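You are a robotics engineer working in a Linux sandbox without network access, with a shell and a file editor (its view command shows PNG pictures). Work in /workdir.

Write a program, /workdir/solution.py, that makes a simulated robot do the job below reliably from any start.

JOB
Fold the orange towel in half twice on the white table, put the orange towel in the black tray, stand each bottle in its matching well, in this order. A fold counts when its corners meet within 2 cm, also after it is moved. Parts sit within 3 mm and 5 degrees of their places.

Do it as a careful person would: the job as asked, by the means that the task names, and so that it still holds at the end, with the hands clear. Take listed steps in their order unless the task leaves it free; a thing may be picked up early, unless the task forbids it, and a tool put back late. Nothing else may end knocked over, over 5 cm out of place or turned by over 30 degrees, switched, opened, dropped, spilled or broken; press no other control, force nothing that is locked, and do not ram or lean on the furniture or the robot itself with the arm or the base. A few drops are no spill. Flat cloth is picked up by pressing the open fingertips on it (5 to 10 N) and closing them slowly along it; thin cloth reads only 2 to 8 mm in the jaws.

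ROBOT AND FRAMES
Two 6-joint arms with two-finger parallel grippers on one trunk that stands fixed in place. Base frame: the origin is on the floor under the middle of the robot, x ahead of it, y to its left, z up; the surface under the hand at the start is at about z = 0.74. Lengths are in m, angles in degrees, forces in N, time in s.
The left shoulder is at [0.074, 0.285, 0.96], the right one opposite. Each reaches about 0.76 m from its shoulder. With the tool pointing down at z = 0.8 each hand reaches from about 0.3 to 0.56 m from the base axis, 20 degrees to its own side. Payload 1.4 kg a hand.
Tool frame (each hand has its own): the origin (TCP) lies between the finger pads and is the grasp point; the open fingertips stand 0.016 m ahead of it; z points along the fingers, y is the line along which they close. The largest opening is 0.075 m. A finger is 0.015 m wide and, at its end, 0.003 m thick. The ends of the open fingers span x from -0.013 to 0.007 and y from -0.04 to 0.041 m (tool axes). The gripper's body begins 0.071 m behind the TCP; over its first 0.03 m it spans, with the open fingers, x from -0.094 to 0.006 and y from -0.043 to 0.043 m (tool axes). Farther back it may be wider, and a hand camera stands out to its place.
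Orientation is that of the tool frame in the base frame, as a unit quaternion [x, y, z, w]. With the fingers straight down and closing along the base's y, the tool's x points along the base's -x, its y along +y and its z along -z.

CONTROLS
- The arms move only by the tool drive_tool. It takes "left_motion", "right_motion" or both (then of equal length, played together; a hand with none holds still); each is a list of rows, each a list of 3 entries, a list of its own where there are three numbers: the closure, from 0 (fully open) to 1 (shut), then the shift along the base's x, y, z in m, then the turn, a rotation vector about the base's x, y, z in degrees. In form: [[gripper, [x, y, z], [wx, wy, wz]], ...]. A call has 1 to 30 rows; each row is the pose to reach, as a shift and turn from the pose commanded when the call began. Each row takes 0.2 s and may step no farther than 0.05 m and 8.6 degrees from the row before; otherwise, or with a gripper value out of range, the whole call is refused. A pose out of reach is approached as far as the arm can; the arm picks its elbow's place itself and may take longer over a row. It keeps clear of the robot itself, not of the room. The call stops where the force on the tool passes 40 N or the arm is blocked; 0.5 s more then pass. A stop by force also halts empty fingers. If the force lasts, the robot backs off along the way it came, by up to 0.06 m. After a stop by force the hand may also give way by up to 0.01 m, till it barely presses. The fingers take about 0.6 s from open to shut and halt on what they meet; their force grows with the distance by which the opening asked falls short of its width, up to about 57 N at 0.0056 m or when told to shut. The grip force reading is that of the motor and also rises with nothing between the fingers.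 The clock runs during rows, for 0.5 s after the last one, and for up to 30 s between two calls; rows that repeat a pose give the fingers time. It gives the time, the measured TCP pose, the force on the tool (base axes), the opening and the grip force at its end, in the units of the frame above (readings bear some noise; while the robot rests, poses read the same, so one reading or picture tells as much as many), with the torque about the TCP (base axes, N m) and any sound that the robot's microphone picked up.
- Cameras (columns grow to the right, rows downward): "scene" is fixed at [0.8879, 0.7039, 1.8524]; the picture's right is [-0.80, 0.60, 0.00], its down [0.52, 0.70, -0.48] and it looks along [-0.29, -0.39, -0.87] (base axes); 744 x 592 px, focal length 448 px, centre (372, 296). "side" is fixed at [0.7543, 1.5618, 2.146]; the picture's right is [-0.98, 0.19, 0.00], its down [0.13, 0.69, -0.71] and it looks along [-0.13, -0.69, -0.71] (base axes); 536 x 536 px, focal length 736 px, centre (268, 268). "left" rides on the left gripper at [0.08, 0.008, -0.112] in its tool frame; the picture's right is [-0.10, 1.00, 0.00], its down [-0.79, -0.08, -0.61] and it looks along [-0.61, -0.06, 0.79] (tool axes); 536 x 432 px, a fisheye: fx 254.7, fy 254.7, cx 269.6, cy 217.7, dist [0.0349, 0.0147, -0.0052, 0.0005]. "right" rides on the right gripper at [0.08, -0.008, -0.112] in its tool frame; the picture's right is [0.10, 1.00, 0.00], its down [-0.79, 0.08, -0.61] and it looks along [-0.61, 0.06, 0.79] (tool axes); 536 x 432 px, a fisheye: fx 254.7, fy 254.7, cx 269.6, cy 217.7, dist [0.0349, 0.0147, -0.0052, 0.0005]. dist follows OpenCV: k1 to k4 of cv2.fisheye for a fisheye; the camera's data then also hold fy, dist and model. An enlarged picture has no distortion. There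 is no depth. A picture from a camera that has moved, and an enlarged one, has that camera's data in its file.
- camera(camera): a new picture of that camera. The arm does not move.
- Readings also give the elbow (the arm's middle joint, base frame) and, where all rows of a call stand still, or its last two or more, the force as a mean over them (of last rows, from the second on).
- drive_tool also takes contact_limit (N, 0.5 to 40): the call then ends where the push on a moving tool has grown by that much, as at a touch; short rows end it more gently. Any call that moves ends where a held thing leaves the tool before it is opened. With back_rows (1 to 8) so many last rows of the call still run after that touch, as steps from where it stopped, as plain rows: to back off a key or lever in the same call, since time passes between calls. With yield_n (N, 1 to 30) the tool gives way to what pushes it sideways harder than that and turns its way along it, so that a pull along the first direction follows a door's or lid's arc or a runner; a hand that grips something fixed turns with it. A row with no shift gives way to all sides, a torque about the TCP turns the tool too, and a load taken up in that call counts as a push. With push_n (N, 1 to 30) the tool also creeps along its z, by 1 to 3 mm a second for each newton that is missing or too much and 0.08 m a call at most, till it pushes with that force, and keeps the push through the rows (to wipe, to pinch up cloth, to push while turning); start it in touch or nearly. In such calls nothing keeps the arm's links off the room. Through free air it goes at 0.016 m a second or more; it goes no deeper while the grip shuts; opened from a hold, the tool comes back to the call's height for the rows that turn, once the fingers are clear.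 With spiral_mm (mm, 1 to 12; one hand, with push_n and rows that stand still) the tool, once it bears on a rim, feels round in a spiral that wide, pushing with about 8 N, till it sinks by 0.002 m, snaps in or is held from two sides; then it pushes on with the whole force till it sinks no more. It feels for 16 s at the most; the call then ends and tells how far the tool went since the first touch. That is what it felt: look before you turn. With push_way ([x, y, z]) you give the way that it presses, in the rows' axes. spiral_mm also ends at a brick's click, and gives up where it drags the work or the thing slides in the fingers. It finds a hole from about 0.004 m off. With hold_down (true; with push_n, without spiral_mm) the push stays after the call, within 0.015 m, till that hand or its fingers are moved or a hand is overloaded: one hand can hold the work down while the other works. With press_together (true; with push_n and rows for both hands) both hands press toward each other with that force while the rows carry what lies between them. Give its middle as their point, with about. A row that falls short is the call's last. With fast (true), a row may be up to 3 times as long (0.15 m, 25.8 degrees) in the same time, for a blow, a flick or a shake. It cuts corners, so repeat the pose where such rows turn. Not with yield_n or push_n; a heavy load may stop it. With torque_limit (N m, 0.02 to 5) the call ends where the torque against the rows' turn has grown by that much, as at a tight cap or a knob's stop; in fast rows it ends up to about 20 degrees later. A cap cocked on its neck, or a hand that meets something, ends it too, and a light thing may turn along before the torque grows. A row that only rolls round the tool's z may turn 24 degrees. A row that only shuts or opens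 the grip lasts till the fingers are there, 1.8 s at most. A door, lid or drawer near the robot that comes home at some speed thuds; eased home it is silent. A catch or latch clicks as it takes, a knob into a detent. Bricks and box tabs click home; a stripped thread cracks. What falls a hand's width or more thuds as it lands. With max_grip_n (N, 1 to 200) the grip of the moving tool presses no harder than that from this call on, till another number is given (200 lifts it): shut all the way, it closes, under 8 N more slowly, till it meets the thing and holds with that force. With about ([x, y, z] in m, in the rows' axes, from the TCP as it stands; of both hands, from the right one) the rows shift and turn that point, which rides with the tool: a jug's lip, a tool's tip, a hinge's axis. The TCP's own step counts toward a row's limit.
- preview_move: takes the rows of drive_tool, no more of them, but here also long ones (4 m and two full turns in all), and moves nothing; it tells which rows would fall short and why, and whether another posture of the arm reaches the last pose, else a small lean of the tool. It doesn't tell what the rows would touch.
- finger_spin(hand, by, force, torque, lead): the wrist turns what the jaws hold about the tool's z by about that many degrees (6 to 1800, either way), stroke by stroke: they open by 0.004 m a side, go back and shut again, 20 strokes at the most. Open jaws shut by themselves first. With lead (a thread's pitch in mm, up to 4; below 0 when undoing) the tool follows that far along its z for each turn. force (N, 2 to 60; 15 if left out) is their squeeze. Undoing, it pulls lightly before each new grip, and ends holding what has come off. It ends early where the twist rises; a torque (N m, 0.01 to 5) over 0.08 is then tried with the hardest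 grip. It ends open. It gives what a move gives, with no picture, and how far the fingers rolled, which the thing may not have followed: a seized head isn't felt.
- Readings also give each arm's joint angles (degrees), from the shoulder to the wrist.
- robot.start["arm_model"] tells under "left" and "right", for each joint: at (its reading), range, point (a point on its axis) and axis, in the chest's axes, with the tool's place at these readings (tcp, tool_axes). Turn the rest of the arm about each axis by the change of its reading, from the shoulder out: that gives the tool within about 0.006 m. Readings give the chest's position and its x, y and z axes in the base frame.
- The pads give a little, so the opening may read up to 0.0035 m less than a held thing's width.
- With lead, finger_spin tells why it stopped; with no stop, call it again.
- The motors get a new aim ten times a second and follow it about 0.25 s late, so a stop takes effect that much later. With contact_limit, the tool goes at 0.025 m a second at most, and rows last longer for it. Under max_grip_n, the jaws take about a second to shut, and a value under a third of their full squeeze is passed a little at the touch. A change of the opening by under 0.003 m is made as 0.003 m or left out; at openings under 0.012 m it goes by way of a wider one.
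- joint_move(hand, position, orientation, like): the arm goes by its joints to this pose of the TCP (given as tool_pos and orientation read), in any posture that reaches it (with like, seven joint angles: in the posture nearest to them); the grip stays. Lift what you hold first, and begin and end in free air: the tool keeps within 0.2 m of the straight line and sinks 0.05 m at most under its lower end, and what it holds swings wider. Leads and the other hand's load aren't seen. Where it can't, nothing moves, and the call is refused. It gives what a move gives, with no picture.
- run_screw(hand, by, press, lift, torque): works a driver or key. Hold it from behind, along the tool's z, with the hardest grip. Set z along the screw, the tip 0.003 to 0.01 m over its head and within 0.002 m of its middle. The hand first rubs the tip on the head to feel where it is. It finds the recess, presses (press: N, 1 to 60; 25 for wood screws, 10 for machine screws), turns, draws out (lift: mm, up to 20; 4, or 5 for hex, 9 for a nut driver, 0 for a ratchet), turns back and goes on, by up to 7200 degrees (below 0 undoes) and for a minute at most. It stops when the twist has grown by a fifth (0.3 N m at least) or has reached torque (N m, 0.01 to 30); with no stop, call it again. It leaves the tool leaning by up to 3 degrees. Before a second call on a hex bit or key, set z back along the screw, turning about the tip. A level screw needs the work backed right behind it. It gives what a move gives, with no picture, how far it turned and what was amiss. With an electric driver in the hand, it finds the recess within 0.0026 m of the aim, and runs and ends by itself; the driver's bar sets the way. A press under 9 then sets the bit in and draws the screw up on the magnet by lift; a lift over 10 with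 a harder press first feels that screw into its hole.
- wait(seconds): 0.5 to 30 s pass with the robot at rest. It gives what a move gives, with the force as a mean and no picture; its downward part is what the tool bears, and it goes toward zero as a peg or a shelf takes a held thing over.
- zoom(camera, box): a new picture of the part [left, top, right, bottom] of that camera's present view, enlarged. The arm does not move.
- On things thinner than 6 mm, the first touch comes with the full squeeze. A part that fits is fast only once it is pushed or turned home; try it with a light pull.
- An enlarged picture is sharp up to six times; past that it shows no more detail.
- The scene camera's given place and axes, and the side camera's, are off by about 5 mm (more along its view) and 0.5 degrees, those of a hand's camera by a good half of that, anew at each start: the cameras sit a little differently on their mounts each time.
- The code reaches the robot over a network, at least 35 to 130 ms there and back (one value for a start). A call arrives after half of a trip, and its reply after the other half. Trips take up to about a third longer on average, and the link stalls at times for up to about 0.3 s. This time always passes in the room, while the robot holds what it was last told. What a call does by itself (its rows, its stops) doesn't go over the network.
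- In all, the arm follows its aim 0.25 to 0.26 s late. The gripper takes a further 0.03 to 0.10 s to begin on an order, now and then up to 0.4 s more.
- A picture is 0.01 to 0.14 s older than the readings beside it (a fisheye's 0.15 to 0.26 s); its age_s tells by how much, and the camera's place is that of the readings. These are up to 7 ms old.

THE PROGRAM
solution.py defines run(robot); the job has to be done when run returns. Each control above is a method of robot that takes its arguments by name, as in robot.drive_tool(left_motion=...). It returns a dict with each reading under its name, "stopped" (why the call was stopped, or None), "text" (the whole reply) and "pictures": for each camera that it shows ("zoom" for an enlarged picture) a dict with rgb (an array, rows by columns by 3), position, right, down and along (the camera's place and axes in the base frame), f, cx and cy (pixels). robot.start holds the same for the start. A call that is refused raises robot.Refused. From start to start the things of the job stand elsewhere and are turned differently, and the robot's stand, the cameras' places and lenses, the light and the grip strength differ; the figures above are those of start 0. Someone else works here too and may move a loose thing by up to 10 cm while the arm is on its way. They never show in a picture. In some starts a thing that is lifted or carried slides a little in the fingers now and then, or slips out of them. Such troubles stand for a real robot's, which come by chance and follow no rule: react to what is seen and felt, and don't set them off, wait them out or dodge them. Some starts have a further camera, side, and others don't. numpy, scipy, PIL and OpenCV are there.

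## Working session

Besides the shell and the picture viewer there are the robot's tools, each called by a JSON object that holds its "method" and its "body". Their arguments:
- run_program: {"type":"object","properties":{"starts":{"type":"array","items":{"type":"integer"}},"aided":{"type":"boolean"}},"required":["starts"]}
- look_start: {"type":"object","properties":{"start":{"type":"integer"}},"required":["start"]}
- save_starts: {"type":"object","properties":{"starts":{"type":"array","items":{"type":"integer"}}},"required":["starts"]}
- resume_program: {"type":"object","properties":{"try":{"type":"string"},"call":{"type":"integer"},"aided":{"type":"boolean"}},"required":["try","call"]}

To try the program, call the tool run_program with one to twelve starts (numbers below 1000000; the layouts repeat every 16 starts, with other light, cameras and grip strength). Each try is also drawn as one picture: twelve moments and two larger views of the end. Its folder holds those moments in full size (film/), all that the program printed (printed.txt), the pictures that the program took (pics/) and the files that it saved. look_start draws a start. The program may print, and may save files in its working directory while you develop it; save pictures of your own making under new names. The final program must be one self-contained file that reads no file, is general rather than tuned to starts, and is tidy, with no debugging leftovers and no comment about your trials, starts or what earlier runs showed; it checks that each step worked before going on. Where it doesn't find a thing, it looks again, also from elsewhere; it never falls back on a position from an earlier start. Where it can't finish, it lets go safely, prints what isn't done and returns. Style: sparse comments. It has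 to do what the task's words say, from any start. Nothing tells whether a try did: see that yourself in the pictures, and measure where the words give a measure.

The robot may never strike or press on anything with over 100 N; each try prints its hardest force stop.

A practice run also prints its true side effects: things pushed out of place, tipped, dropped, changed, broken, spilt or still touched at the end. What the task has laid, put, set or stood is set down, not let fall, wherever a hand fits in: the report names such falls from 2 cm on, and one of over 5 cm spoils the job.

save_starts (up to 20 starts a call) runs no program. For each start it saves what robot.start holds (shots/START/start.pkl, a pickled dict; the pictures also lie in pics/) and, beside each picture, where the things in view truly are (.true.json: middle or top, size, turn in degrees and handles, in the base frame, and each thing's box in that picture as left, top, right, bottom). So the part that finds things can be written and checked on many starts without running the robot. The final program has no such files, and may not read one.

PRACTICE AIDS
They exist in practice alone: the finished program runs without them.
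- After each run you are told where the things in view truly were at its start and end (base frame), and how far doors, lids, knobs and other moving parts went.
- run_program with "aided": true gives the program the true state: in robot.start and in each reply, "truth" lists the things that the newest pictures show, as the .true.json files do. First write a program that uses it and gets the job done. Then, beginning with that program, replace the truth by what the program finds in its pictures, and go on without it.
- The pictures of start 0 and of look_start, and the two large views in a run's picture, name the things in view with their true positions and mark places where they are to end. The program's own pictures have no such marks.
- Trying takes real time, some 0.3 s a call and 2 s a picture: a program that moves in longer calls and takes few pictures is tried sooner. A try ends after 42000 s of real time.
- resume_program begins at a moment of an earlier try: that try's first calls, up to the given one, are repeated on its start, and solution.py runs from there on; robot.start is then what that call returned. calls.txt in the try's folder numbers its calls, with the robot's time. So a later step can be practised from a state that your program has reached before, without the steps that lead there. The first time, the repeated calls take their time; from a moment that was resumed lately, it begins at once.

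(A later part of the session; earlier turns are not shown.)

```bash
cd /workdir && cat src/g_bottles.py
```

```text
TILTS = np.arange(-180, 180, 5)
YAWS = np.arange(0, 360, 10)
HOLDS = np.array([[tool_rot(yaw, tilt) for yaw in YAWS] for tilt in TILTS])
LYING = at(way(np.arange(0, 360, 15)), 0)
ROOMY, TIGHT = 0.016, 0.003
PLAY = 0.009

Grasp = namedtuple('Grasp', 'room height hold')


def hand_points(width):
    """Points on the fingers, the gripper's body and the camera, in the tool's frame."""
    points = [[x, side * (width / 2 + y), 0.016 - 0.087 * t] for t in np.linspace(0, 1, 9) for side in (-1, 1)
              for x in np.linspace(0.007, -0.009 - 0.07 * t, 2 + round(6 * t)) for y in (0, 0.004 + 0.016 * t)]
    points += itertools.product(np.linspace(-0.094, 0.006, 6), np.linspace(-0.05, 0.05, 6), [-0.071])
    points += itertools.product((-0.1, -0.05, 0.0), (-0.05, 0, 0.05), (-0.11, -0.16))
    points += itertools.product((0.06, 0.08, 0.1), (-0.028, -0.008, 0.012), (-0.096, -0.13))
    return np.array(points + [[0.03, 0, -0.12]])


class Stand:
    """All the ways in which the hand can hold a bottle at one place: below the shoulder or, far off, by the cap."""

    def __init__(self, job, bottle, flattest=180):
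        arm, self.bottle, self.gaps = job.arm, bottle, {}
        body = max(0.053, bottle.height - 0.045)
        self.heights = np.where((TILTS > 62) & bottle.upright, bottle.height - CAP_HEIGHT / 2, body)
        rots, places = bottle.frame @ HOLDS, bottle.grip(self.heights[:, None, None]) + np.zeros((len(YAWS), 3))
        out = way(arm.radial(bottle.foot))
        reach = np.zeros(rots.shape[:2])
        for i, j in np.argwhere((rots[..., 2, 2] < -0.15) & (np.abs(rots[..., 2, 1]) < 0.3) & (np.abs(TILTS) <= flattest)[:, None]):
            reach[i, j] = min(arm.margin(places[i, j] + UP * rise, rots[i, j]) for rise in (0, 0.055))
        self.able = reach > 8
        rots, places = rots[self.able], places[self.able]
        self.points = places[:, None] + hand_points(2 * (bottle.radius + PLAY)) @ rots.swapaxes(-1, -2)
        eyes = places + UP * 0.03 + rots @ CAMERA
        self.sight = np.linspace(eyes, bottle.foot + UP * 0.025 + 0.02 * at(unit(eyes - bottle.foot), 0), 14, axis=1)
        self.free = np.min([job.floor_gap(self.points).min(-1) + 0.006, plate_gap(self.points).min(-1) - 0.01,
                            0.008 + plate_gap(self.sight).min(-1), (reach[self.able] - 8) / 700], 0).clip(max=ROOMY)
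        self.strain = 0.001 * (np.linalg.norm(rots[:, :2, 2] - 0.25 * out, axis=1) + 0.5 * (1 + unit(rots[:, :2, 0]) @ out)) + 0.02 * np.abs(rots[:, 2, 1])

    def rooms(self, others):
        for other in others:
            if other not in self.gaps:
                self.gaps[other] = np.minimum(other.gap(self.points).min(-1), 0.01 + 0.4 * other.gap(self.sight).min(-1).clip(0))
        rooms = np.full(self.able.shape, -1.0)
        rooms[self.able] = np.min([self.free] + [self.gaps[other] for other in others], 0) - self.strain
        return rooms

    def grasp(self, others, tilt=None):
        rooms = self.rooms(others)
        i = rooms.max(1).argmax() if tilt is None else tilt
        return Grasp(rooms[i].max(), self.heights[i], self.bottle.frame @ HOLDS[i, rooms[i].argmax()])


def transfer(start, goal, others):
    """The room and the best two grasps, of one tilt to the bottle, that take it from one stand to another."""
    rooms = [stand.rooms(others).max(1) for stand in (start, goal)]
    tilt = (np.minimum(*rooms) + 0.1 * sum(rooms) - (start.heights != goal.heights)).argmax()
    return min(room[tilt] for room in rooms), start.grasp(others, tilt), goal.grasp(others, tilt)


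class BottleJob:
    """Stands each bottle in the well of its colour, with the right arm."""

    def __init__(self, rig, tray):
        self.rig, self.arm, self.tray, self.near = rig, rig.right, tray, tray
        self.bottles, self.seated, self.held, self.surveys = {}, set(), None, 0

    def home(self, colour):
        return Bottle(colour, self.near.well(colour) - UP * WELL_DEPTH)

    def others(self, colour):
        return [self.home(name) if name in self.seated else bottle for name, bottle in self.bottles.items() if name != colour]

    def floor_gap(self, points):
        """Height of points over the table, the tray and the towel in it."""
        local = (at(points, 0) - self.tray.middle) @ self.tray.rot[:, :2]
        tray, towel = self.tray.gap(points), (np.abs(local - [0, BAY]) - 0.1).max(-1)
        height = points[..., 2] - TABLE
        return np.min([height, np.maximum(tray, height - RIM), np.maximum(towel, height - self.pile)], 0)

    @property
    def pile(self):
        """How high the towel stands; a bottle that has fallen on it shows how low it is there."""
        return min([0.05] + [b.point(b.height / 2)[2] - b.radius - TABLE for name, b in self.bottles.items()
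                             if name not in self.seated and self.tray.gap(b.foot) < 0])

    def on_table(self, points, border=0.0):
        x, y = np.moveaxis(points[..., :2] - self.tray.middle[:2], -1, 0)
        return (x > border - 0.175) & (x < 0.535 - border) & (y > border - 0.405) & (y < 0.785 - border)

    def screen(self, view, colour):
        """Hides what stands in front of a bottle or might be taken for it."""
        view = view.anew()
        for other in self.others(colour):
            if colour == 'white' or colour not in self.bottles or dist(other.foot, view.pos) < dist(self.bottles[colour].foot, view.pos):
                view.hide(other.hull(view), 0.004)
        return view

    def spot(self, view, colour, places, axes=(UP,)):
        """The bottle of this colour at one of these places, and how well it fits the picture."""
        view, best = self.screen(view, colour), (0.85 if colour == 'white' else 0.7, None)
        for score, bottle in itertools.islice(Bottle(colour).search(view, places, axes), 5):
            if score < 0.9 or best[0] > 0.93:
                break
            loose = not bottle.upright or self.tray.gap(bottle.foot) < 0
            found = [bottle.refine(view, spread, lean * (8 if loose else 1)) for spread, lean in ((0.008, 0.02), (0.003, 0.01))][-1]
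            LOG('spot', colour, score, found, bottle)
            best = max(best, (found, bottle), key=lambda fit: fit[0])
        return best

    def inspect(self):
        """Looks at the tray anew and tells which bottles stand in their wells."""
        view = self.arm.overlook(at(self.tray.middle[:2] + box_rim(TRAY_HALF, 3), TABLE + RIM))
        seen = Tray.find(view, self.tray.colours)
        if seen is None:
            self.tray = find_tray(self.arm, self.tray)
            view = self.arm.look()
            seen = Tray.find(view, self.tray.colours) or self.tray
        self.near, self.seated, self.bottles = seen, set(), {}
        for colour in sorted(SIZES, key=lambda name: dist(seen.well(name), view.pos)):
            bottle = self.home(colour)
            found = bottle.refine(self.screen(view, colour), 0.003, 0.03, WELL_DEPTH)
            score = bottle.score(view, bottle.foot[None], bottle.axis)[0]
            LOG('inspect', colour, found, score, 1000 * (bottle.foot - self.home(colour).foot))
            if found > 0.7 and score > 0.5 and dist(bottle.foot, self.home(colour).foot) < 0.01:
                self.seated.add(colour)
                self.bottles[colour] = bottle
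        self.near = self.tray = Tray(at(seen.middle, TABLE + RIM), heading(seen.rot[:, 0]), seen.colours)

    def survey(self):
        """Looks over the table till it has seen all the bottles, standing or lying."""
        self.inspect()
        places = at(lattice(self.tray.middle[:2] - [0.2, 0.45], self.tray.middle[:2] + [0.54, 0.5], 0.008), TABLE)
        places = places[self.on_table(places, -0.015)]
        places[self.tray.gap(places) < 0, 2] += 0.022
        shifts = [[0.02, -0.27], [0.25, -0.2], [0, -0.03], [-0.06, -0.3], [0.27, 0.03], [0.15, -0.32], [0.05, 0.25], [0.3, 0.25]]
        for shift in shifts[self.surveys % 2:] + shifts[:self.surveys % 2]:
            missing = [colour for colour in SIZES if colour not in self.bottles]
            if not missing:
                break
            middle = self.tray.middle[:2] + shift
            view = self.arm.overlook(at(middle + box_rim(np.array([0.16, 0.14]), 2), TABLE + 0.05))
            around = places[np.linalg.norm(places[:, :2] - middle, axis=1) < 0.4]
            for colour in missing:
                fit = self.spot(view, colour, around)
                if fit[0] < 0.93:
                    fit = max(fit, self.spot(view, colour, around[::2], LYING), key=lambda fit: fit[0])
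                if fit[1]:
                    self.bottles[colour] = fit[1].settled(self.tray.gap(fit[1].foot) < 0.05)
        self.surveys += 1

    def plan(self):
        """The bottle to move next, its two grasps and where it goes; the order is the one that leaves most room."""
        todo = [colour for colour in self.bottles if colour not in self.seated]
        starts = {colour: Stand(self, self.bottles[colour]) for colour in todo}
        goals = {colour: Stand(self, self.home(colour), 45) for colour in todo}
        standing = [b for b in self.others(None) if b.colour in self.seated]

        @functools.cache
        def best(left):
            options = [(0.0, None)] if not left else []
            for colour in sorted(left):
                others = standing + [(starts if name in left else goals)[name].bottle for name in todo if name != colour]
                direct = transfer(starts[colour], goals[colour], others)[0]
                relayed = min(starts[colour].grasp(others).room, goals[colour].grasp(others).room) - 0.005
                cost = (ROOMY - max(direct, relayed)) ** 2
                options.append((cost + best(left - {colour})[0], (colour, direct >= relayed)))
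            return min(options, key=lambda option: option[0])

        colour, direct = best(frozenset(todo))[1]
        others = self.others(colour)
        goal = goals[colour] if direct else self.layby(starts[colour], goals[colour], others)
        room, pick, place = transfer(starts[colour], goal, others)
        if room < -0.005:
            raise Setback(f'there is no room to move the {colour} bottle')
        return colour, pick, place, goal.bottle, direct

    def free_places(self, colour, near, out, count):
        """Free places on the table about so far from the shoulder, the nearest first."""
        places = at(lattice(self.tray.middle[:2] - [0.2, 0.4], self.tray.middle[:2] + [0.4, 0.4], 0.03), TABLE).reshape(-1, 3)
        gap = np.min([self.tray.gap(places), places[:, 0] - 0.2] + [other.gap(places) for other in self.others(colour)], 0)
        off = np.abs(np.linalg.norm(places[:, :2] - self.arm.kin.base, axis=1) - out)
        score = np.minimum(gap, 0.1) - 0.3 * off - 0.05 * np.linalg.norm(places - near, axis=1) + self.on_table(places, 0.07)
        return places[np.argsort(-score)[:count]]

    def layby(self, start, goal, others):
        """A place to put a bottle down and take it anew, where one grasp can't bring it to its well."""
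        bottle = start.bottle
        places = np.concatenate([self.free_places(bottle.colour, bottle.foot, out, 2) for out in (0.36, 0.45, 0.53)])
        stands = [Stand(self, Bottle(bottle.colour, place)) for place in places]
        room, stand = max(((min(transfer(start, s, others)[0], transfer(s, goal, others)[0] + 0.004), s) for s in stands), key=lambda r: r[0])
        if room > TIGHT or bottle.upright:
            return stand
        axes = [at(way(self.arm.radial(places[2]) + off), 0) for off in (135, 180, 225)]
        stands = [Stand(self, Bottle(bottle.colour, place + UP * bottle.radius - axis * bottle.height / 2, axis))
                  for place in places[:4] for axis in axes]
        return max(stands, key=lambda s: min(transfer(start, s, others)[0], transfer(s, stand, others)[0] + 0.004))

    def pick(self, colour, grasp):
        """Looks for a bottle from close by, straddles it and grips it."""
        arm, bottle = self.arm, self.bottles[colour]
        hover = max(bottle.point(bottle.height)[2] - bottle.grip(grasp.height)[2], bottle.radius) + 0.035
        arm.travel(*arm.eased(bottle.grip(grasp.height) + UP * hover, grasp.hold, 8, np.zeros(3)), 2 * (bottle.radius + PLAY))
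        view = arm.look()
        for other in [bottle] + [b for b in self.others(colour) if b.colour not in self.seated and dist(b.foot, bottle.foot) < 0.12]:
            under = other.point(other.height / 2 * (not other.upright)) - UP * other.radius * (not other.upright)
            seen = self.spot(view, other.colour, under + at(lattice((-0.025, -0.025), (0.026, 0.026), 0.005), 0), [other.axis])[1]
            if other is bottle and (seen is None or seen.axis @ bottle.axis < 0.97):
                raise Setback(f'the {colour} bottle is not where it was')
            self.bottles[other.colour] = seen or other
        LOG('hover', colour, 1000 * (self.bottles[colour].foot - bottle.foot), self.bottles[colour].axis, 1000 * (arm.aim - arm.pos))
        rot = swing(bottle.axis, self.bottles[colour].settled(True).axis) @ grasp.hold
        bottle = self.bottles[colour]
        if min([1] + [o.gap(bottle.grip(grasp.height) + hand_points(arm.width) @ rot.T).min() for o in self.others(colour)]) < min(grasp.room - 0.008, 0):
            raise Setback(f'another bottle is in the way of the {colour} one')
        arm.nudge(bottle.grip(grasp.height) - arm.pos, rot @ arm.aim_rot.T, hover)
        for attempt in range(3):
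            found = bottle.refine(self.screen(arm.look().anew(True), colour), 0.005, 0.01 if bottle.upright else 0.04)
            miss = bottle.grip(grasp.height) - arm.pos
            LOG('straddle', found, 1000 * miss, bottle.axis)
            if found < 0.55:
                raise Setback(f'the {colour} bottle is not between the fingers')
            if attempt == 2 or np.linalg.norm(miss[:2]) < 0.0025 and abs(miss[2]) < 0.004:
                break
            arm.nudge(miss)
        self.held = Bottle(colour, (bottle.foot - arm.pos) @ arm.rot * [1, 0, 1], unit(bottle.axis @ arm.rot * [1, 0, 1]))
        del self.bottles[colour]
        arm.open(0.0, max_grip_n=30)
        self.check()

    def check(self):
        if self.arm.width < 0.018:
            colour, self.held = self.held.colour, None
            raise Setback(f'the {colour} bottle left the fingers')

    def in_hand(self):
        return Bottle(self.held.colour, self.arm.pos + self.arm.rot @ self.held.foot, self.arm.rot @ self.held.axis)

    def regard(self, view):
        """Measures anew how the bottle sits in the fingers, where it may have slid."""
        view, bottle = view.anew(True), self.in_hand()
        for other in self.others(bottle.colour):
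            if dist(other.foot, view.pos) < dist(bottle.foot, view.pos):
                view.hide(other.hull(view), 0.01)
        found = bottle.refine(view, 0.002, 0.008)
        if found < 0.85:
            slid = self.in_hand()
            better = [slid.refine(view, *spreads) for spreads in ((0.008, 0.15), (0.004, 0.05), (0.002, 0.02))][-1]
            found, bottle = max((found + 0.05, bottle), (better, slid), key=lambda fit: fit[0])
        foot, axis = (bottle.foot - self.arm.pos) @ self.arm.rot, bottle.axis @ self.arm.rot
        LOG('regard', found, 1000 * (foot - self.held.foot), np.degrees(axis - self.held.axis))
        self.held = Bottle(bottle.colour, foot, axis)

    def holding(self, foot, rot, axis=UP):
        """The pose, turned about like rot, that holds the bottle along an axis with its foot here."""
        rot = swing(rot @ self.held.axis, axis) @ rot
        return foot - rot @ self.held.foot, rot

    def carry(self, end):
        """Takes the bottle to a pose of the hand, no higher over the table than the things on the way ask for."""
        arm, held, others = self.arm, self.held, self.others(self.held.colour)
        upright = self.in_hand().upright and (end[1] @ held.axis)[2] > 0.9
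        rim = np.array([np.cross(held.axis, [0, 1, 0]), [0, 1, 0]]) * held.radius
        body = np.concatenate([held.point(z) + way(np.arange(0, 360, 30)) @ rim for z in (0, 0.035, 0.07)] + [[held.point(held.height)]])
        hull, lifts = np.concatenate([body, hand_points(arm.width)]), np.arange(0, 0.14, 0.02)
        joints = [arm.kin.angles(*pose)[0] for pose in ((arm.aim, arm.aim_rot), end)]

        def route(via):
            stops = np.array([arm.aim[:2], via, end[0][:2]])
            run = np.cumsum([0, dist(stops[0], via), dist(via, stops[2]) + 1e-6])
            shares = np.linspace(0, 1, 3 + int(max(run[-1] / 0.02, angle(arm.aim_rot, end[1]) / 6)))
            rots = [arm.kin.pose(joints[0] + (joints[1] - joints[0]) * t)[1] for t in shares]
            rots = np.array([self.holding(UP, rot)[1] for rot in rots] if upright else rots)
            places = at(np.stack([np.interp(shares * run[-1], run, c) for c in stops.T], -1), 0)
            points = places[:, None] + hull @ rots.swapaxes(-1, -2)
            ground = TABLE + 0.018 + (self.pile + 0.003) * ramp(self.tray.gap(points), 0.05, 0.015)
            places[:, 2] = (ground - points[..., 2]).max(1)
            tried = points + UP * (places[:, 2:, None] + lifts[:, None, None, None])
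            blocked = np.min([np.ones(tried.shape[:2])] + [other.gap(tried).min(-1) for other in others], 0)
            need = (blocked < np.minimum(0.013, blocked[0, [0, -1]].min() - 0.001).clip(0.004)).sum(0).clip(max=len(lifts) - 1)
            need = np.max([np.pad(need, 1)[k:k + len(need)] for k in range(3)], 0)
            places[:, 2] += lifts[need]
            return run[-1] + 3 * lifts[need].sum() + plate_gap(points + UP * places[:, 2:, None]).clip(max=0).sum() * -9, list(zip(places, rots))

        vias = [p[:2] + far * way(out) for p in (arm.aim, end[0]) for far in (0.06, 0.12) for out in range(0, 360, 45)]
        vias = [via for via in vias if self.on_table(via, 0.03) and via[0] > 0.22 and 0.25 < dist(via, arm.kin.base) < 0.6]
        cost, poses = min(map(route, vias + [(arm.aim + end[0])[:2] / 2]), key=lambda r: r[0])
        LOG('route', cost, len(poses), max(pos[2] for pos, _ in poses) - arm.aim[2])
        poses = [(at(arm.aim, max(poses[0][0][2], arm.aim[2])), arm.aim_rot)] + [arm.eased(*pose, 5, np.zeros(3)) for pose in poses[1:]]
        arrived = arm.follow(poses + [end], 0.025)
        self.check()
        if not arrived:
            raise Setback('the arm was stopped')

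    def sight(self, reach=0.0):
        """Finds the held bottle and its well in one picture; gives the step from its foot to the well's mouth."""
        colour, tray, view = self.held.colour, self.near, self.arm.look()
        self.regard(view)
        view.hide(self.in_hand().hull(view), 0.006)
        if reach:
            tray.shift_to(view, reach)
        for other in self.others(colour):
            view.hide(other.hull(view), 0.006)
        found = [tray.refine(view, tray.rings() + tray.sides(view), spread, 0.01) for spread in (0.004, 0.002)][-1]
        step = tray.well(colour) - self.in_hand().foot
        LOG('sight', found, 1000 * step, np.degrees(tray.rot[:2, 2] - self.in_hand().axis[:2]), self.tray.colours.index(colour), colour)
        if found < 0.5:
            raise Setback('the wells are not where they were')
        return step

    def lower(self, most):
        """Lowers the bottle in short steps, by no more than this, till something bears it; tells how far it went."""
        arm, start, bears, slow = self.arm, self.arm.pos, self.arm.force[2], False
        for _ in range(12):
            before = arm.pos
            arm.shift(np.clip(0.5 * at(start - before, 0), -0.001, 0.001) * (start[2] - before[2] < 0.012) - UP * 0.007, 0.004)
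            LOG('lower', 1000 * (arm.pos - start), arm.force)
            self.check()
            push, again, slow = arm.force[2] - bears, slow, before[2] - arm.pos[2] < 0.003
            if start[2] - arm.pos[2] > most or push > 6 or slow and (again or push > 2.5):
                break
        return start[2] - arm.pos[2]

    def insert(self, rot):
        """Brings the bottle over its well by sight and lowers it in."""
        arm, colour = self.arm, self.held.colour
        self.near = copy.copy(self.tray)
        self.carry(self.holding(self.near.well(colour) + [0, -0.03, 0.04], rot))
        self.sight(0.03)
        for _ in range(4):
            pos, turned = self.holding(self.near.well(colour) + UP * 0.014, arm.rot)
            arm.nudge(pos - arm.pos, turned @ arm.rot.T)
            step = self.sight()
            for _ in range(3):
                if np.linalg.norm(step[:2]) > 0.0015:
                    arm.nudge(at(step, step[2] + 0.014 - np.clip(step[2] + 0.014, -0.006, 0.004)))
                    step = self.sight()
            hover = arm.aim
            sunk = self.lower(WELL_DEPTH - step[2]) + step[2]
            LOG('sunk', sunk)
            if sunk > 0.015:
                return
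            arm.follow([(hover, arm.aim_rot)], 0.01)
            arm.nudge(np.zeros(3))
            self.sight()
        raise Setback(f'the {colour} bottle would not go into its well')

    def set_down(self, goal, rot):
        arm = self.arm
        self.carry(self.holding(goal.foot + UP * 0.02, rot, goal.axis))
        self.regard(arm.look())
        pos, turned = self.holding(goal.foot + UP * 0.015, arm.rot, goal.axis)
        arm.nudge(pos - arm.pos, turned @ arm.rot.T, 0.01)
        self.lower(0.035)

    def release(self):
        arm, self.held = self.arm, None
        arm.open(max(arm.width + 2 * PLAY, 0.055), max_grip_n=200)
        arm.follow([arm.eased(arm.aim + UP * rise, arm.aim_rot, 8, np.zeros(3)) for rise in (0.02, 0.04, 0.06, 0.085)], 0.02)

    def move_next(self):
        colour, pick, place, goal, direct = self.plan()
        LOG('plan', colour, direct, pick.room, place.room, [(heading(-g.hold[:, 0]), math.degrees(math.acos(-g.hold[2, 2]))) for g in (pick, place)], goal.foot, goal.axis)
        self.pick(colour, pick)
        if direct:
            self.insert(place.hold)
            self.seated.add(colour)
        else:
            self.set_down(goal, place.hold)
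        self.bottles[colour], self.near = goal, self.tray
        self.release()

    def put_aside(self):
        """Frees the hand after a setback, setting down what it still holds."""
        self.near = self.tray
        if self.held:
            bottle = self.in_hand()
            axis = UP if bottle.upright else unit(at(bottle.axis, 0))
            place = self.free_places(bottle.colour, bottle.foot, 0.45, 1)[0]
            rot = turn(UP, (self.arm.radial(place) - self.arm.radial(bottle.foot)) * bottle.upright) @ self.arm.rot
            with contextlib.suppress(Setback):
                self.set_down(Bottle(bottle.colour, place + UP * bottle.radius * (not bottle.upright), axis), rot)
        self.release()

    def stand_all(self):
        """Gives the colours of the bottles that are not in their wells at the end."""
        for _ in range(8):
            self.survey()
            if len(self.seated) == len(SIZES):
                break
            try:
                for _ in range(12):
                    if len(self.seated) < len(self.bottles):
                        self.move_next()
            except Setback as setback:
                LOG('setback', setback)
                self.put_aside()
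        return [colour for colour in SIZES if colour not in self.seated]
```

```bash
cd /workdir && cat src/e_cloth.py src/f_towel.py
```

```text
Corner = namedtuple('Corner', 'tip out clean opening')


class Shape:
    """The outline of the towel as it lies, running anticlockwise, and its corners."""
    STEP = 0.002

    def __init__(self, rim, hidden, area):
        self.rim, self.hidden, self.area = rim, hidden, area
        self.middle = (rim.min(0) + rim.max(0)) / 2
        self.corners = self._corners()

    @classmethod
    def find(cls, view, middle, half=0.42, z=TABLE + 0.005):
        cell = half / 220
        grid = at(lattice(middle[:2] - half, middle[:2] + half, cell), z)
        seen = (view.sample(view.clear, grid) > 0.5).astype(np.uint8)
        seen[[0, -1]], seen[:, [0, -1]] = 0, 0
        cloth = cv2.GaussianBlur(view.sample(view.tint('orange'), grid), (0, 0), 1.0) * seen > 0.5
        rims = cv2.findContours(cloth.astype(np.uint8), cv2.RETR_EXTERNAL, cv2.CHAIN_APPROX_NONE)[0]
        rim = max(rims, key=cv2.contourArea, default=None)
        if rim is None or cv2.contourArea(rim) < 400:
            return None
        cols, rows = rim[::-1, 0].T
        points, hidden = grid[rows, cols, :2], cv2.erode(seen, np.ones((5, 5), np.uint8))[rows, cols] == 0
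        points = (np.roll(points, 1, 0) + points + np.roll(points, -1, 0)) / 3
        run = np.concatenate([[0], np.cumsum(np.linalg.norm(np.diff(points, axis=0), axis=1))])
        even = np.stack([np.interp(np.arange(0, run[-1], cls.STEP), run, c) for c in (*points.T, hidden)], -1)
        return cls(even[:, :2], even[:, 2] > 0, cv2.contourArea(rim) * cell ** 2)

    def _corners(self):
        n = len(self.rim)
        back, ahead = (unit(np.roll(self.rim, k, 0) - self.rim) for k in (10, -10))
        bend = np.degrees(np.arctan2(back[:, 1] * ahead[:, 0] - back[:, 0] * ahead[:, 1], (back * ahead).sum(1))) % 360
        corners = []
        for i in np.flatnonzero((bend < 150) & (bend <= np.min([np.roll(bend, k) for k in range(-10, 11)], 0))):
            if self.hidden[np.arange(i - 6, i + 7) % n].any():
                continue
            arms, rough = [], 0.0
            for side in (-1, 1):
                index = (i + side * np.arange(3, 26)) % n
                points = self.rim[index[~self.hidden[index]]]
                arms.append(unit(points[len(points) // 2:].mean(0) - points[:len(points) // 2].mean(0)))
                rough = max(rough, np.abs((points - points.mean(0)) @ [-arms[-1][1], arms[-1][0]]).max())
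            opening = (heading(arms[0]) - heading(arms[1])) % 360
            clean = ramp(abs(opening - 88), 32, 10) * ramp(rough, 0.005, 0.0018)
            corners.append(Corner(self.rim[i], -way(heading(arms[1]) + opening / 2), float(clean), opening))
        return [corner for corner in corners if corner.opening < 160]

    def extreme(self, out):
        """The part of the outline that lies farthest in one direction, as a corner."""
        reach = np.where(self.hidden, -9, self.rim @ out)
        return Corner(self.rim[reach > reach.max() - 0.003].mean(0), out, 0.0, 180.0)

    def corner(self, toward):
        """What serves best as the corner that points about this way."""
        out = way(toward)
        return max(self.corners + [self.extreme(out)],
                   key=lambda c: c.clean + 0.4 * ramp(c.opening, 150, 100) + 0.8 * c.out @ out + 10 * c.tip @ out)

    def whole(self, corner, toward):
        """Whether a full side of the towel runs from this corner to another, about this way."""
        return any(c.clean > 0.3 and abs(dist(c.tip, corner.tip) - SIDE) < 0.02 and unit(c.tip - corner.tip) @ way(toward) > 0.94
                   for c in self.corners)

    def oblong(self):
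        """The corners of the least rectangle round it, near right, near left, far left, far right, and how full that is."""
        middle, size, spin = cv2.minAreaRect(self.rim.astype(np.float32))
        box = cv2.boxPoints((middle, size, spin)).astype(float)
        return np.array([box[(box @ way(out)).argmax()] for out in (225, 135, 45, 315)]), self.area / (size[0] * size[1])

    def strays(self, a, b):
        """How far the outline departs from the straight line, on its way from one point to another."""
        i, j = (np.linalg.norm(self.rim - p, axis=1).argmin() for p in (a, b))
        index = np.arange(i, i + (j - i) % len(self.rim) + 1) % len(self.rim)
        return np.abs((self.rim[index] - a) @ way(heading(b - a) + 90))[~self.hidden[index]].max(initial=0)


def tip_near(view, guess, out, z, radius=0.035):
    """The outermost bit of towel around a point, or None where the towel does not end there."""
    grid = lattice(guess - radius, guess + radius, 0.001)
    away = np.linalg.norm(grid - guess, axis=-1)
    cloth = (view.sample(view.tint('orange'), at(grid, z)) > 0.5) & (away < radius)
    count, labels, stats, _ = cv2.connectedComponentsWithStats(cv2.morphologyEx(cloth.astype(np.uint8), cv2.MORPH_OPEN, np.ones((3, 3), np.uint8)))
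    if count < 2 or stats[1:, cv2.CC_STAT_AREA].max() < 30:
        return None
    points = grid[labels == 1 + stats[1:, cv2.CC_STAT_AREA].argmax()]
    reach = points @ out
    tip = points[reach > reach.max() - 0.0012].mean(0)
    return tip if dist(tip, guess) < radius - 0.004 and view.sample(view.clear, at([tip + 0.004 * out], z))[0] > 0.5 else None


def grip_rot(arm, point, yaw, slack=(0,), bank=np.eye(3)):
    """A turn of the hand that reaches the table here and closes about across yaw, or None."""
    best = (-1e9, None)
    for off, tilt in itertools.product(slack, range(-20, 43, 4)):
        rot = bank @ tool_rot(yaw + off, tilt)
        margin = min(arm.margin(at(point, z) - rot @ TIPS, rot) for z in (TABLE - 0.012, TABLE + 0.05))
        score = min(margin, 25) - 0.1 * abs(tilt) - 0.1 * abs(wrap(off, 180)) - 0.01 * abs(wrap(yaw + off - arm.radial(point)))
        best = max(best, (score, rot, margin), key=lambda b: b[0])
    return best[1] if best[2] > 14 else None


def scoop_rot(arm, point, inward, yaw, bank=25):
    """As grip_rot, banked so that the outer finger stands on the table and the inner one over the towel."""
    return grip_rot(arm, point, yaw, (0, -10, 10), leaning(heading(inward), bank))


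def pinch(arm, corner, offset, rot, width, within=0.004, depth=0.004):
    """Presses the open fingertips down at an offset from a corner of the towel and shuts them along the table.

    The corner is measured anew close by, unless it is too ragged for that (within is None).
    """
    if rot is None:
        raise Setback('the towel is out of reach')
    drop = abs(rot[2, 1]) * width / 2
    pose = lambda xy, z: (at(xy, z + drop) - rot @ TIPS, rot)
    arm.travel(*arm.eased(at(corner.tip + offset, TABLE + 0.1), rot), width)
    arm.follow([pose(corner.tip + offset, TABLE + 0.05)], 0.03)
    view = arm.look()
    tip = tip_near(view, corner.tip, corner.out, TABLE + depth, 0.045) if within else corner.tip
    if tip is None or view.sample(view.tint('orange'), at(tip - corner.out * np.array([[0.02], [0.04], [0.06]]), TABLE)).max() < 0.5:
        raise Setback('the towel is not where it was')
    LOG('hover', arm.hand, 1000 * (tip - corner.tip))
    give = float(np.clip(0.06 * dist(tip, arm.kin.base) ** 2, 0.005, 0.012))
    aim, deep = tip + offset + (arm.aim - arm.pos)[:2], TABLE - give - 0.002
    for attempt in range(4):
        arm.follow([pose(aim, deep + 0.04)], 0.02)
        arm.follow([pose(aim, deep)], 0.008)
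        view = arm.look() if within else None
        if abs(arm.lowest - TABLE) > 0.025:
            raise Setback('the hand did not get down to the table')
        arm.floor = arm.lowest
        seen = tip_near(view, tip, corner.out, arm.floor + depth, 0.03) if within else None
        tip = tip if seen is None else seen
        miss = tip + offset - arm.tips[:2]
        LOG('touch', arm.hand, 'floor', arm.floor, 'miss', 1000 * miss, seen is None, rig_force(arm))
        if attempt == 3 or np.linalg.norm(miss) < (within or 1) and arm.floor - deep > give / 2:
            break
        aim, deep = aim + miss, min(arm.floor - give, TABLE - give / 2)
        arm.shift(UP * (arm.floor + 0.025 - deep))
    if arm.force[2] > 13:
        deep = max(deep, arm.floor - 1.3 * give)
    for _ in range(3):
        if arm.force[2] > 8:
            break
        deep, before = deep - 0.004, arm.floor
        arm.follow([pose(aim, deep)])
        arm.floor = arm.lowest
        if before - arm.floor < 0.0015:
            break
    arm.grip = 1.0
    sinking = [pose(aim, deep - share * drop) for share in (0.1, 0.35, 0.6, 0.85, 1, 1, 1)]
    if not arm.rig.play({arm: sinking}, max_grip_n=40):
        arm.open(0.0, max_grip_n=40)
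    arm.follow([pose(aim, arm.floor + 0.025 - drop)], 0.02)
    LOG('held', arm.hand, arm.width)
    if arm.width < 0.001:
        raise Setback('the fingers did not catch the towel')
    return tip


def let_go(arm, width=0.04, back=np.zeros(2)):
    arm.open(width, max_grip_n=200)
    arm.shift(at(back, 0.015))
    arm.travel(*arm.eased(at(arm.tips, TABLE + 0.12), arm.aim_rot))


ASKEW = (0, -8, 8, -16, 16)
INSET = 0.013
REACH = 0.05


def carry(rig, paths, step):
    rig.together(paths, step)
    if any(arm.width < 0.001 for arm in paths):
        raise Setback('the towel left the fingers')
    if rig.last['stopped']:
        raise Setback('the arms were stopped')


class HeldEdge:
    """An edge of the towel, pinched by the tips of its two corners."""

    def __init__(self, rig, right, left):
        self.rig, self.sign = rig, {rig.right: 1, rig.left: -1}
        across, middle = heading(left.tip - right.tip), (left.tip + right.tip) / 2
        self.half, self.turns, self.shift = min(dist(left.tip, right.tip), SIDE) / 2 - 0.002, {}, {}
        rig.left.travel(*rig.left.eased(at(left.tip, TABLE + 0.15), tool_rot(across - 135)))
        for (arm, sign), corner in zip(self.sign.items(), (right, left)):
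            inward = across - 90 + 45 * sign
            rot = grip_rot(arm, corner.tip, inward, ASKEW)
            self.shift[arm] = pinch(arm, corner, INSET * way(inward), rot, 0.055, 0.003) - corner.tip
            self.turns[arm] = turn(UP, -across) @ rot
        self.move([self.poses(middle + [0.04, 0], 0.9, across)])

    def pose(self, arm, tip, z, across):
        point = at(tip + INSET * way(across - 90 + 45 * self.sign[arm]), z)
        return arm.eased(point, turn(UP, across) @ self.turns[arm])

    def poses(self, middle, z, across=90):
        return {arm: self.pose(arm, middle - sign * self.half * way(across) + self.shift[arm], z, across) for arm, sign in self.sign.items()}

    def move(self, legs, step=0.03):
        carry(self.rig, {arm: [leg[arm] for leg in legs] for arm in self.sign}, step)

    def trail(self, low):
        """Lifts the towel clear and draws its free end over the table, which leaves that end flat and straight."""
        x, y = low + [0, SIDE / 2]
        self.move([self.poses([x + 0.03, y], 1.02), self.poses([max(x - 0.09, 0.23), y], 1.115)])
        self.rig.wait()
        LOG('snap', self.rig, at([x, y], 0.95), 0.28)
        self.move([self.poses([x + ahead, y], z) for ahead, z in ((-0.045, 1.04), (0.01, 1.0), (0.11, 1.0), (0.16, 0.92))])

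    def lower_corners(self, low):
        """The free corners as each hand sees its own, and the heading of their edge; None if they lie badly."""
        middle, lower = low + [0, SIDE / 2], {}
        self.move([self.poses(middle + [0.12, 0], 0.89), self.poses(middle + [0.05, 0], 0.86)])
        for arm, sign in self.sign.items():
            guess, out = middle - sign * SIDE / 2 * way(90) + self.shift[arm], way(180 + 45 * sign)
            shape = Shape.find(arm.look(), guess, 0.15, arm.floor + 0.004)
            good = [c.tip for c in (shape.corners if shape else []) if c.clean > 0.4 and c.out @ out > 0.9 and dist(c.tip, guess) < 0.07]
            LOG('lower', arm.hand, guess, shape and [(c.tip, c.clean) for c in shape.corners])
            if not good:
                return None
            lower[arm] = max(good, key=lambda tip: tip @ out)
        edge = sum(sign * (self.shift[arm] - lower[arm]) for arm, sign in self.sign.items())
        LOG('edge', np.linalg.norm(edge), heading(edge))
        return (lower, heading(edge)) if abs(np.linalg.norm(edge) - SIDE) < 0.025 and abs(heading(edge) - 90) < 9 else None

    def land(self, lower, across):
        """Sets the held corners down on the free ones."""
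        sag = {arm: np.zeros(3) for arm in lower}

        def over(short, height):
            return {arm: self.pose(arm, tip + short * way(across - 90) + sag[arm][:2], arm.floor + height + sag[arm][2], across)
                    for arm, tip in lower.items()}

        self.move([over(0.045, 0.09), over(0.02, 0.04)], 0.02)
        for arm, sign in self.sign.items():
            seen = tip_near(arm.look(), lower[arm], way(across + 90 + 45 * sign), arm.floor + 0.004)
            LOG('lower', arm.hand, None if seen is None else 1000 * (seen - lower[arm]))
            lower[arm], sag[arm] = lower[arm] if seen is None else seen, arm.aim - arm.pos
        self.move([over(0.003, 0.025)], 0.01)
        self.release(over(0.0, 0.011))

    def release(self, poses):
        self.move([poses], 0.02)
        LOG('landed', self.rig)
        LOG('snap', self.rig, at((self.rig.left.tips + self.rig.right.tips) / 2 + [0.08, 0, 0], 0.77), 0.22)
        for arm in poses:
            arm.grip = closure(0.05)
        self.rig.play({arm: [pose] * 2 for arm, pose in poses.items()}, max_grip_n=200)
        self.rig.together({arm: [(pos + 0.04 * UP, rot), arm.eased(pos + 0.13 * UP, rot)] for arm, (pos, rot) in poses.items()}, 0.02)
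        LOG('snap', self.rig, at((self.rig.left.tips + self.rig.right.tips) / 2 + [0.08, 0, 0], 0.77), 0.22)
        self.rig.right.park()


class TowelJob:
    """Spreads the towel beside the tray, folds it twice and lays it in the tray."""

    def __init__(self, rig, tray):
        self.rig, self.tray = rig, tray
        self.brink = tray.middle[0] - TRAY_HALF[0] - 0.01
        self.low = np.array([max(self.brink + 0.04, 0.31), tray.middle[1] + TRAY_HALF[1] + 0.055])
        self.middle = self.low + SIDE / 2

    def survey(self, half=0.2):
        """Looks at the towel from above; again if it was seen only in part or at a slant, or not at all."""
        shape, points = None, self.middle + box_rim(np.array([half, half]), 3)
        for shift in ([0, 0], [0.15, 0], [0, 0.2], [0, -0.25], [0.2, 0.2]):
            view, first = self.rig.left.overlook(at(points, TABLE)), shape is None
            shape = Shape.find(view, points.mean(0)) or shape
            if shape is None:
                points = self.low + SIDE / 2 + shift + box_rim(np.array([0.2, 0.2]), 3)
            elif first and (shape.hidden.mean() > 0.15 or shape.hidden[shape.rim[:, 0] < shape.middle[0]].any()
                            or shape.area < 0.065 and dist(view.pos[:2], shape.middle) > 0.16):
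                points = (shape.rim + unit(shape.rim - shape.middle) * (0.06 * shape.hidden[:, None] + 0.01))[::15]
            else:
                break
        if shape is None:
            raise Setback('the towel is not to be seen')
        self.middle = shape.middle
        LOG('shape', shape)
        return shape

    def near_edge(self, shape):
        """Two neighbouring corners, right and left, that the hands can take."""
        for right, left in itertools.permutations([c for c in shape.corners if c.clean > 0.3], 2):
            across = heading(left.tip - right.tip)
            if (abs(dist(left.tip, right.tip) - SIDE) < 0.03 and abs(wrap(across - 90)) < 25 and shape.strays(left.tip, right.tip) < 0.025
                    and abs(wrap(heading(right.out) - across - 135)) < 22 and abs(wrap(heading(left.out) - across - 45)) < 22
                    and min(right.tip[0], left.tip[0]) > max(self.brink + 0.005, 0.25) and right.tip[1] > self.low[1] - 0.04
                    and grip_rot(self.rig.right, right.tip, across - 45, ASKEW) is not None
                    and grip_rot(self.rig.left, left.tip, across - 135, ASKEW) is not None):
                return right, left
        return None

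    def tip_rot(self, corner):
        return grip_rot(self.rig.left, corner.tip, heading(corner.out), [a + b for a in (0, 180) for b in range(-45, 46, 15)])

    def next_pull(self, shape, last):
        """The corner to drag next and where to; dragging unfurls whatever trails behind."""
        corners = {name: shape.corner(out) for name, out in (('NR', 225), ('NL', 135), ('FL', 45), ('FR', 315))}
        corners['L'] = shape.extreme(way(90))
        square = {'NR': [0, 0], 'NL': [0, SIDE], 'FL': [SIDE, SIDE], 'FR': [SIDE, 0]}
        wide = {'NR': [0, 0], 'NL': [0.02, 0.51], 'FL': [0.36, 0.5], 'FR': [SIDE + 0.03, -0.02], 'L': [0.28, 0.52]}
        if last is None and shape.area < 0.5 * SIDE ** 2:
            wishes = [('L', wide, 0.1)]
        elif corners['NR'].clean < 0.3:
            wishes = [('FL', wide, 0.09), ('NR', wide, 0.05)]
        elif corners['NL'].clean < 0.3:
            wishes = [('NR', wide, 0.14), ('FR', wide, 0.11), ('NL', wide, 0.06)]
        else:
            wishes = [(name, square, least) for least in (0.1, 0.05, 0.025) for name in square]
        base = self.rig.left.kin.base
        for name, goals, least in wishes + [(name, wide, 0.04) for name in ('FL', 'FR', 'NR', 'NL', 'L')]:
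            corner, goal = corners[name], self.low + goals[name]
            goal = base + unit(goal - base) * min(dist(goal, base), 0.68)
            if (name != last and dist(goal, corner.tip) > least and unit(goal - corner.tip) @ corner.out > -0.2
                    and corner.tip[0] > max(self.brink, 0.22) and self.tip_rot(corner) is not None):
                LOG('pull', (0.0, name, corner, goal))
                return name, corner, goal
        return 'C', Corner(shape.middle, way(0), 0.0, 180.0), self.low + SIDE / 2

    def drag(self, corner, goal, misses):
        arm, rot = self.rig.left, self.tip_rot(corner)
        inset, within = (0.015, 0.007) if corner.clean > 0.6 and not misses else (0.03 + 0.01 * min(misses, 3), None)
        tip = pinch(arm, corner, -corner.out * inset, rot, 0.06 if within else 0.07, within)
        yaw = heading(-rot[:, 0])
        spin = np.clip(wrap(heading(goal - self.low - SIDE / 2) - heading(corner.out)), -45, 45)
        spin = wrap(np.clip(wrap(yaw + spin - arm.radial(goal)), -90, 90) + arm.radial(goal) - yaw)
        start, end = arm.tips[:2], goal - way(heading(corner.out) + spin) * inset
        path = [arm.eased(at(start + (end - start) * t, arm.floor + 0.03), turn(UP, spin * t) @ rot) for t in (0.25, 0.5, 0.75, 1)]
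        arm.follow(path + [arm.eased(at(end, arm.floor + 0.012), path[-1][1])], 0.03)
        let_go(arm)

    def spread(self):
        last, misses = None, 0
        for _ in range(16):
            shape = self.survey(0.21 if last else 0.15)
            edge = self.near_edge(shape)
            if edge:
                return shape, edge
            name, corner, goal = self.next_pull(shape, last)
            try:
                self.drag(corner, goal, misses)
                last, misses = name, 0
            except Setback as setback:
                LOG('setback', setback)
                let_go(self.rig.left)
                last, misses = name if misses else last, misses + 1
        raise Setback('the towel would not lie flat')

    def fold_across(self):
        """Hangs the towel from its near edge, lays half of it down and brings the held edge onto the other."""
        shape, (right, left) = self.spread()
        LOG('stage', 'fold1')
        ahead = heading(left.tip - right.tip) - 90
        if not (shape.whole(right, ahead) and shape.whole(left, ahead)):
            LOG('relay')
            edge = HeldEdge(self.rig, right, left)
            edge.trail(self.low)
            edge.release(edge.poses(self.low + [0.19, SIDE / 2], TABLE + 0.03))
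            self.middle = self.low + [0.1, SIDE / 2]
            corners = self.near_edge(self.survey())
            if corners is None:
                raise Setback('the towel did not lie down straight')
            right, left = corners
        edge = HeldEdge(self.rig, right, left)
        for _ in range(3):
            edge.trail(self.low)
            lower = edge.lower_corners(self.low)
            if lower:
                edge.land(*lower)
                self.middle = self.low + [SIDE / 4, SIDE / 2]
                return
        raise Setback('the towel did not lie down straight')

    def measure(self, length, half):
        """The towel's corners if it lies as a rectangle of this length across and half a side deep."""
        shape = self.survey(half)
        box, full = shape.oblong()
        size = dist(box[0], box[1]), dist(box[0], box[3])
        LOG('oblong', size, full, heading(box[1] - box[0]))
        LOG('snap', self.rig, at(shape.middle, 0.75), length * 0.65)
        if abs(size[0] - length) > 0.04 or abs(size[1] - SIDE / 2) > 0.035 or full < 0.8:
            raise Setback('the fold came out crooked')
        across = unit(box[1] - box[0])
        inward = way(heading(across) - 90)
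        return shape.extreme(unit(-inward - across)), shape.extreme(unit(across - inward)), across, inward

    def fold_along(self):
        """Takes the left end of the strip and turns it over onto the right end."""
        arm = self.rig.left
        right, left, across, inward = self.measure(SIDE, 0.16)
        yaw, offset = heading(inward), REACH * inward - 0.012 * across
        pinch(arm, left, offset, scoop_rot(arm, left.tip + offset, -across, yaw), 0.06, depth=0.007)
        start, end = arm.tips[:2], right.tip + REACH * inward
        LOG('snap', self.rig, at(start, 0.77), 0.12)

        def pose(share, height, lean):
            return arm.eased(at(start + (end - start) * share, arm.floor + height), leaning(yaw + 90, lean) @ tool_rot(yaw))

        arc = [(0.12, 0.08, -15), (0.32, 0.12, 0), (0.53, 0.12, 15), (0.73, 0.1, 30), (0.9, 0.065, 45)]
        carry(self.rig, {arm: [pose(*leg) for leg in arc]}, 0.03)
        seen = tip_near(arm.look(), right.tip, right.out, arm.floor + 0.007)
        LOG('lower', None if seen is None else 1000 * (seen - right.tip))
        end = (right.tip if seen is None else seen) + REACH * inward + (arm.aim - arm.pos)[:2]
        carry(self.rig, {arm: [pose(1.0, 0.03, 45)]}, 0.02)
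        LOG('landed', self.rig, 'left')
        LOG('snap', self.rig, at(end + across * 0.07, 0.77), 0.14)
        arm.open(0.03, max_grip_n=200)
        arm.follow([pose(1.1, 0.06, 45), pose(1.0, 0.16, 15)], 0.02)
        self.middle = end + across * SIDE / 4

    def stow(self):
        """Lifts the folded towel by its open end and lays it in the tray, moving towards that end."""
        arm = self.rig.right
        corner, _, across, inward = self.measure(SIDE / 2, 0.11)
        self.rig.left.park()
        offset = 0.08 * inward + 0.02 * across
        rot = scoop_rot(arm, corner.tip + offset, across, heading(inward), 22)
        pinch(arm, corner, offset, rot, 0.072, depth=0.012)
        start, bay, into = arm.tips[:2], self.tray.place(-0.01, BAY + 0.005)[:2], self.tray.rot[:2, 1]

        def pose(origin, toward, ahead, height, bank):
            turned = leaning(heading(toward), bank - 22) @ turn(UP, heading(toward) - heading(across)) @ rot
            return arm.eased(at(origin + ahead * toward, arm.floor + height), turned)

        carry(self.rig, {arm: [pose(start, across, *leg) for leg in ((0.03, 0.12, 22), (0.08, 0.2, 15), (0.07, 0.25, 15))]}, 0.03)
        LOG('snap', self.rig, at(start, 0.88), 0.2)
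        carry(self.rig, {arm: [pose(bay, into, 0.085, 0.25, 10)]}, 0.03)
        legs = [(0.085, 0.2, 10), (0.05, 0.16, 15), (-0.01, 0.11, 18), (-0.055, 0.05, 18), (-0.065, 0.021, 18)]
        carry(self.rig, {arm: [pose(bay, into, *leg) for leg in legs]}, 0.02)
        LOG('snap', self.rig, at(bay, 0.77), 0.18)
        arm.open(0.035, max_grip_n=200)
        arm.follow([pose(bay, into, -0.078, 0.04, 15), pose(bay, into, -0.07, 0.14, 10)], 0.02)
        arm.overlook(at(bay + box_rim(np.array([0.11, 0.11]), 2), TABLE))
        LOG('snap', self.rig, at(bay, 0.76), 0.16)
```

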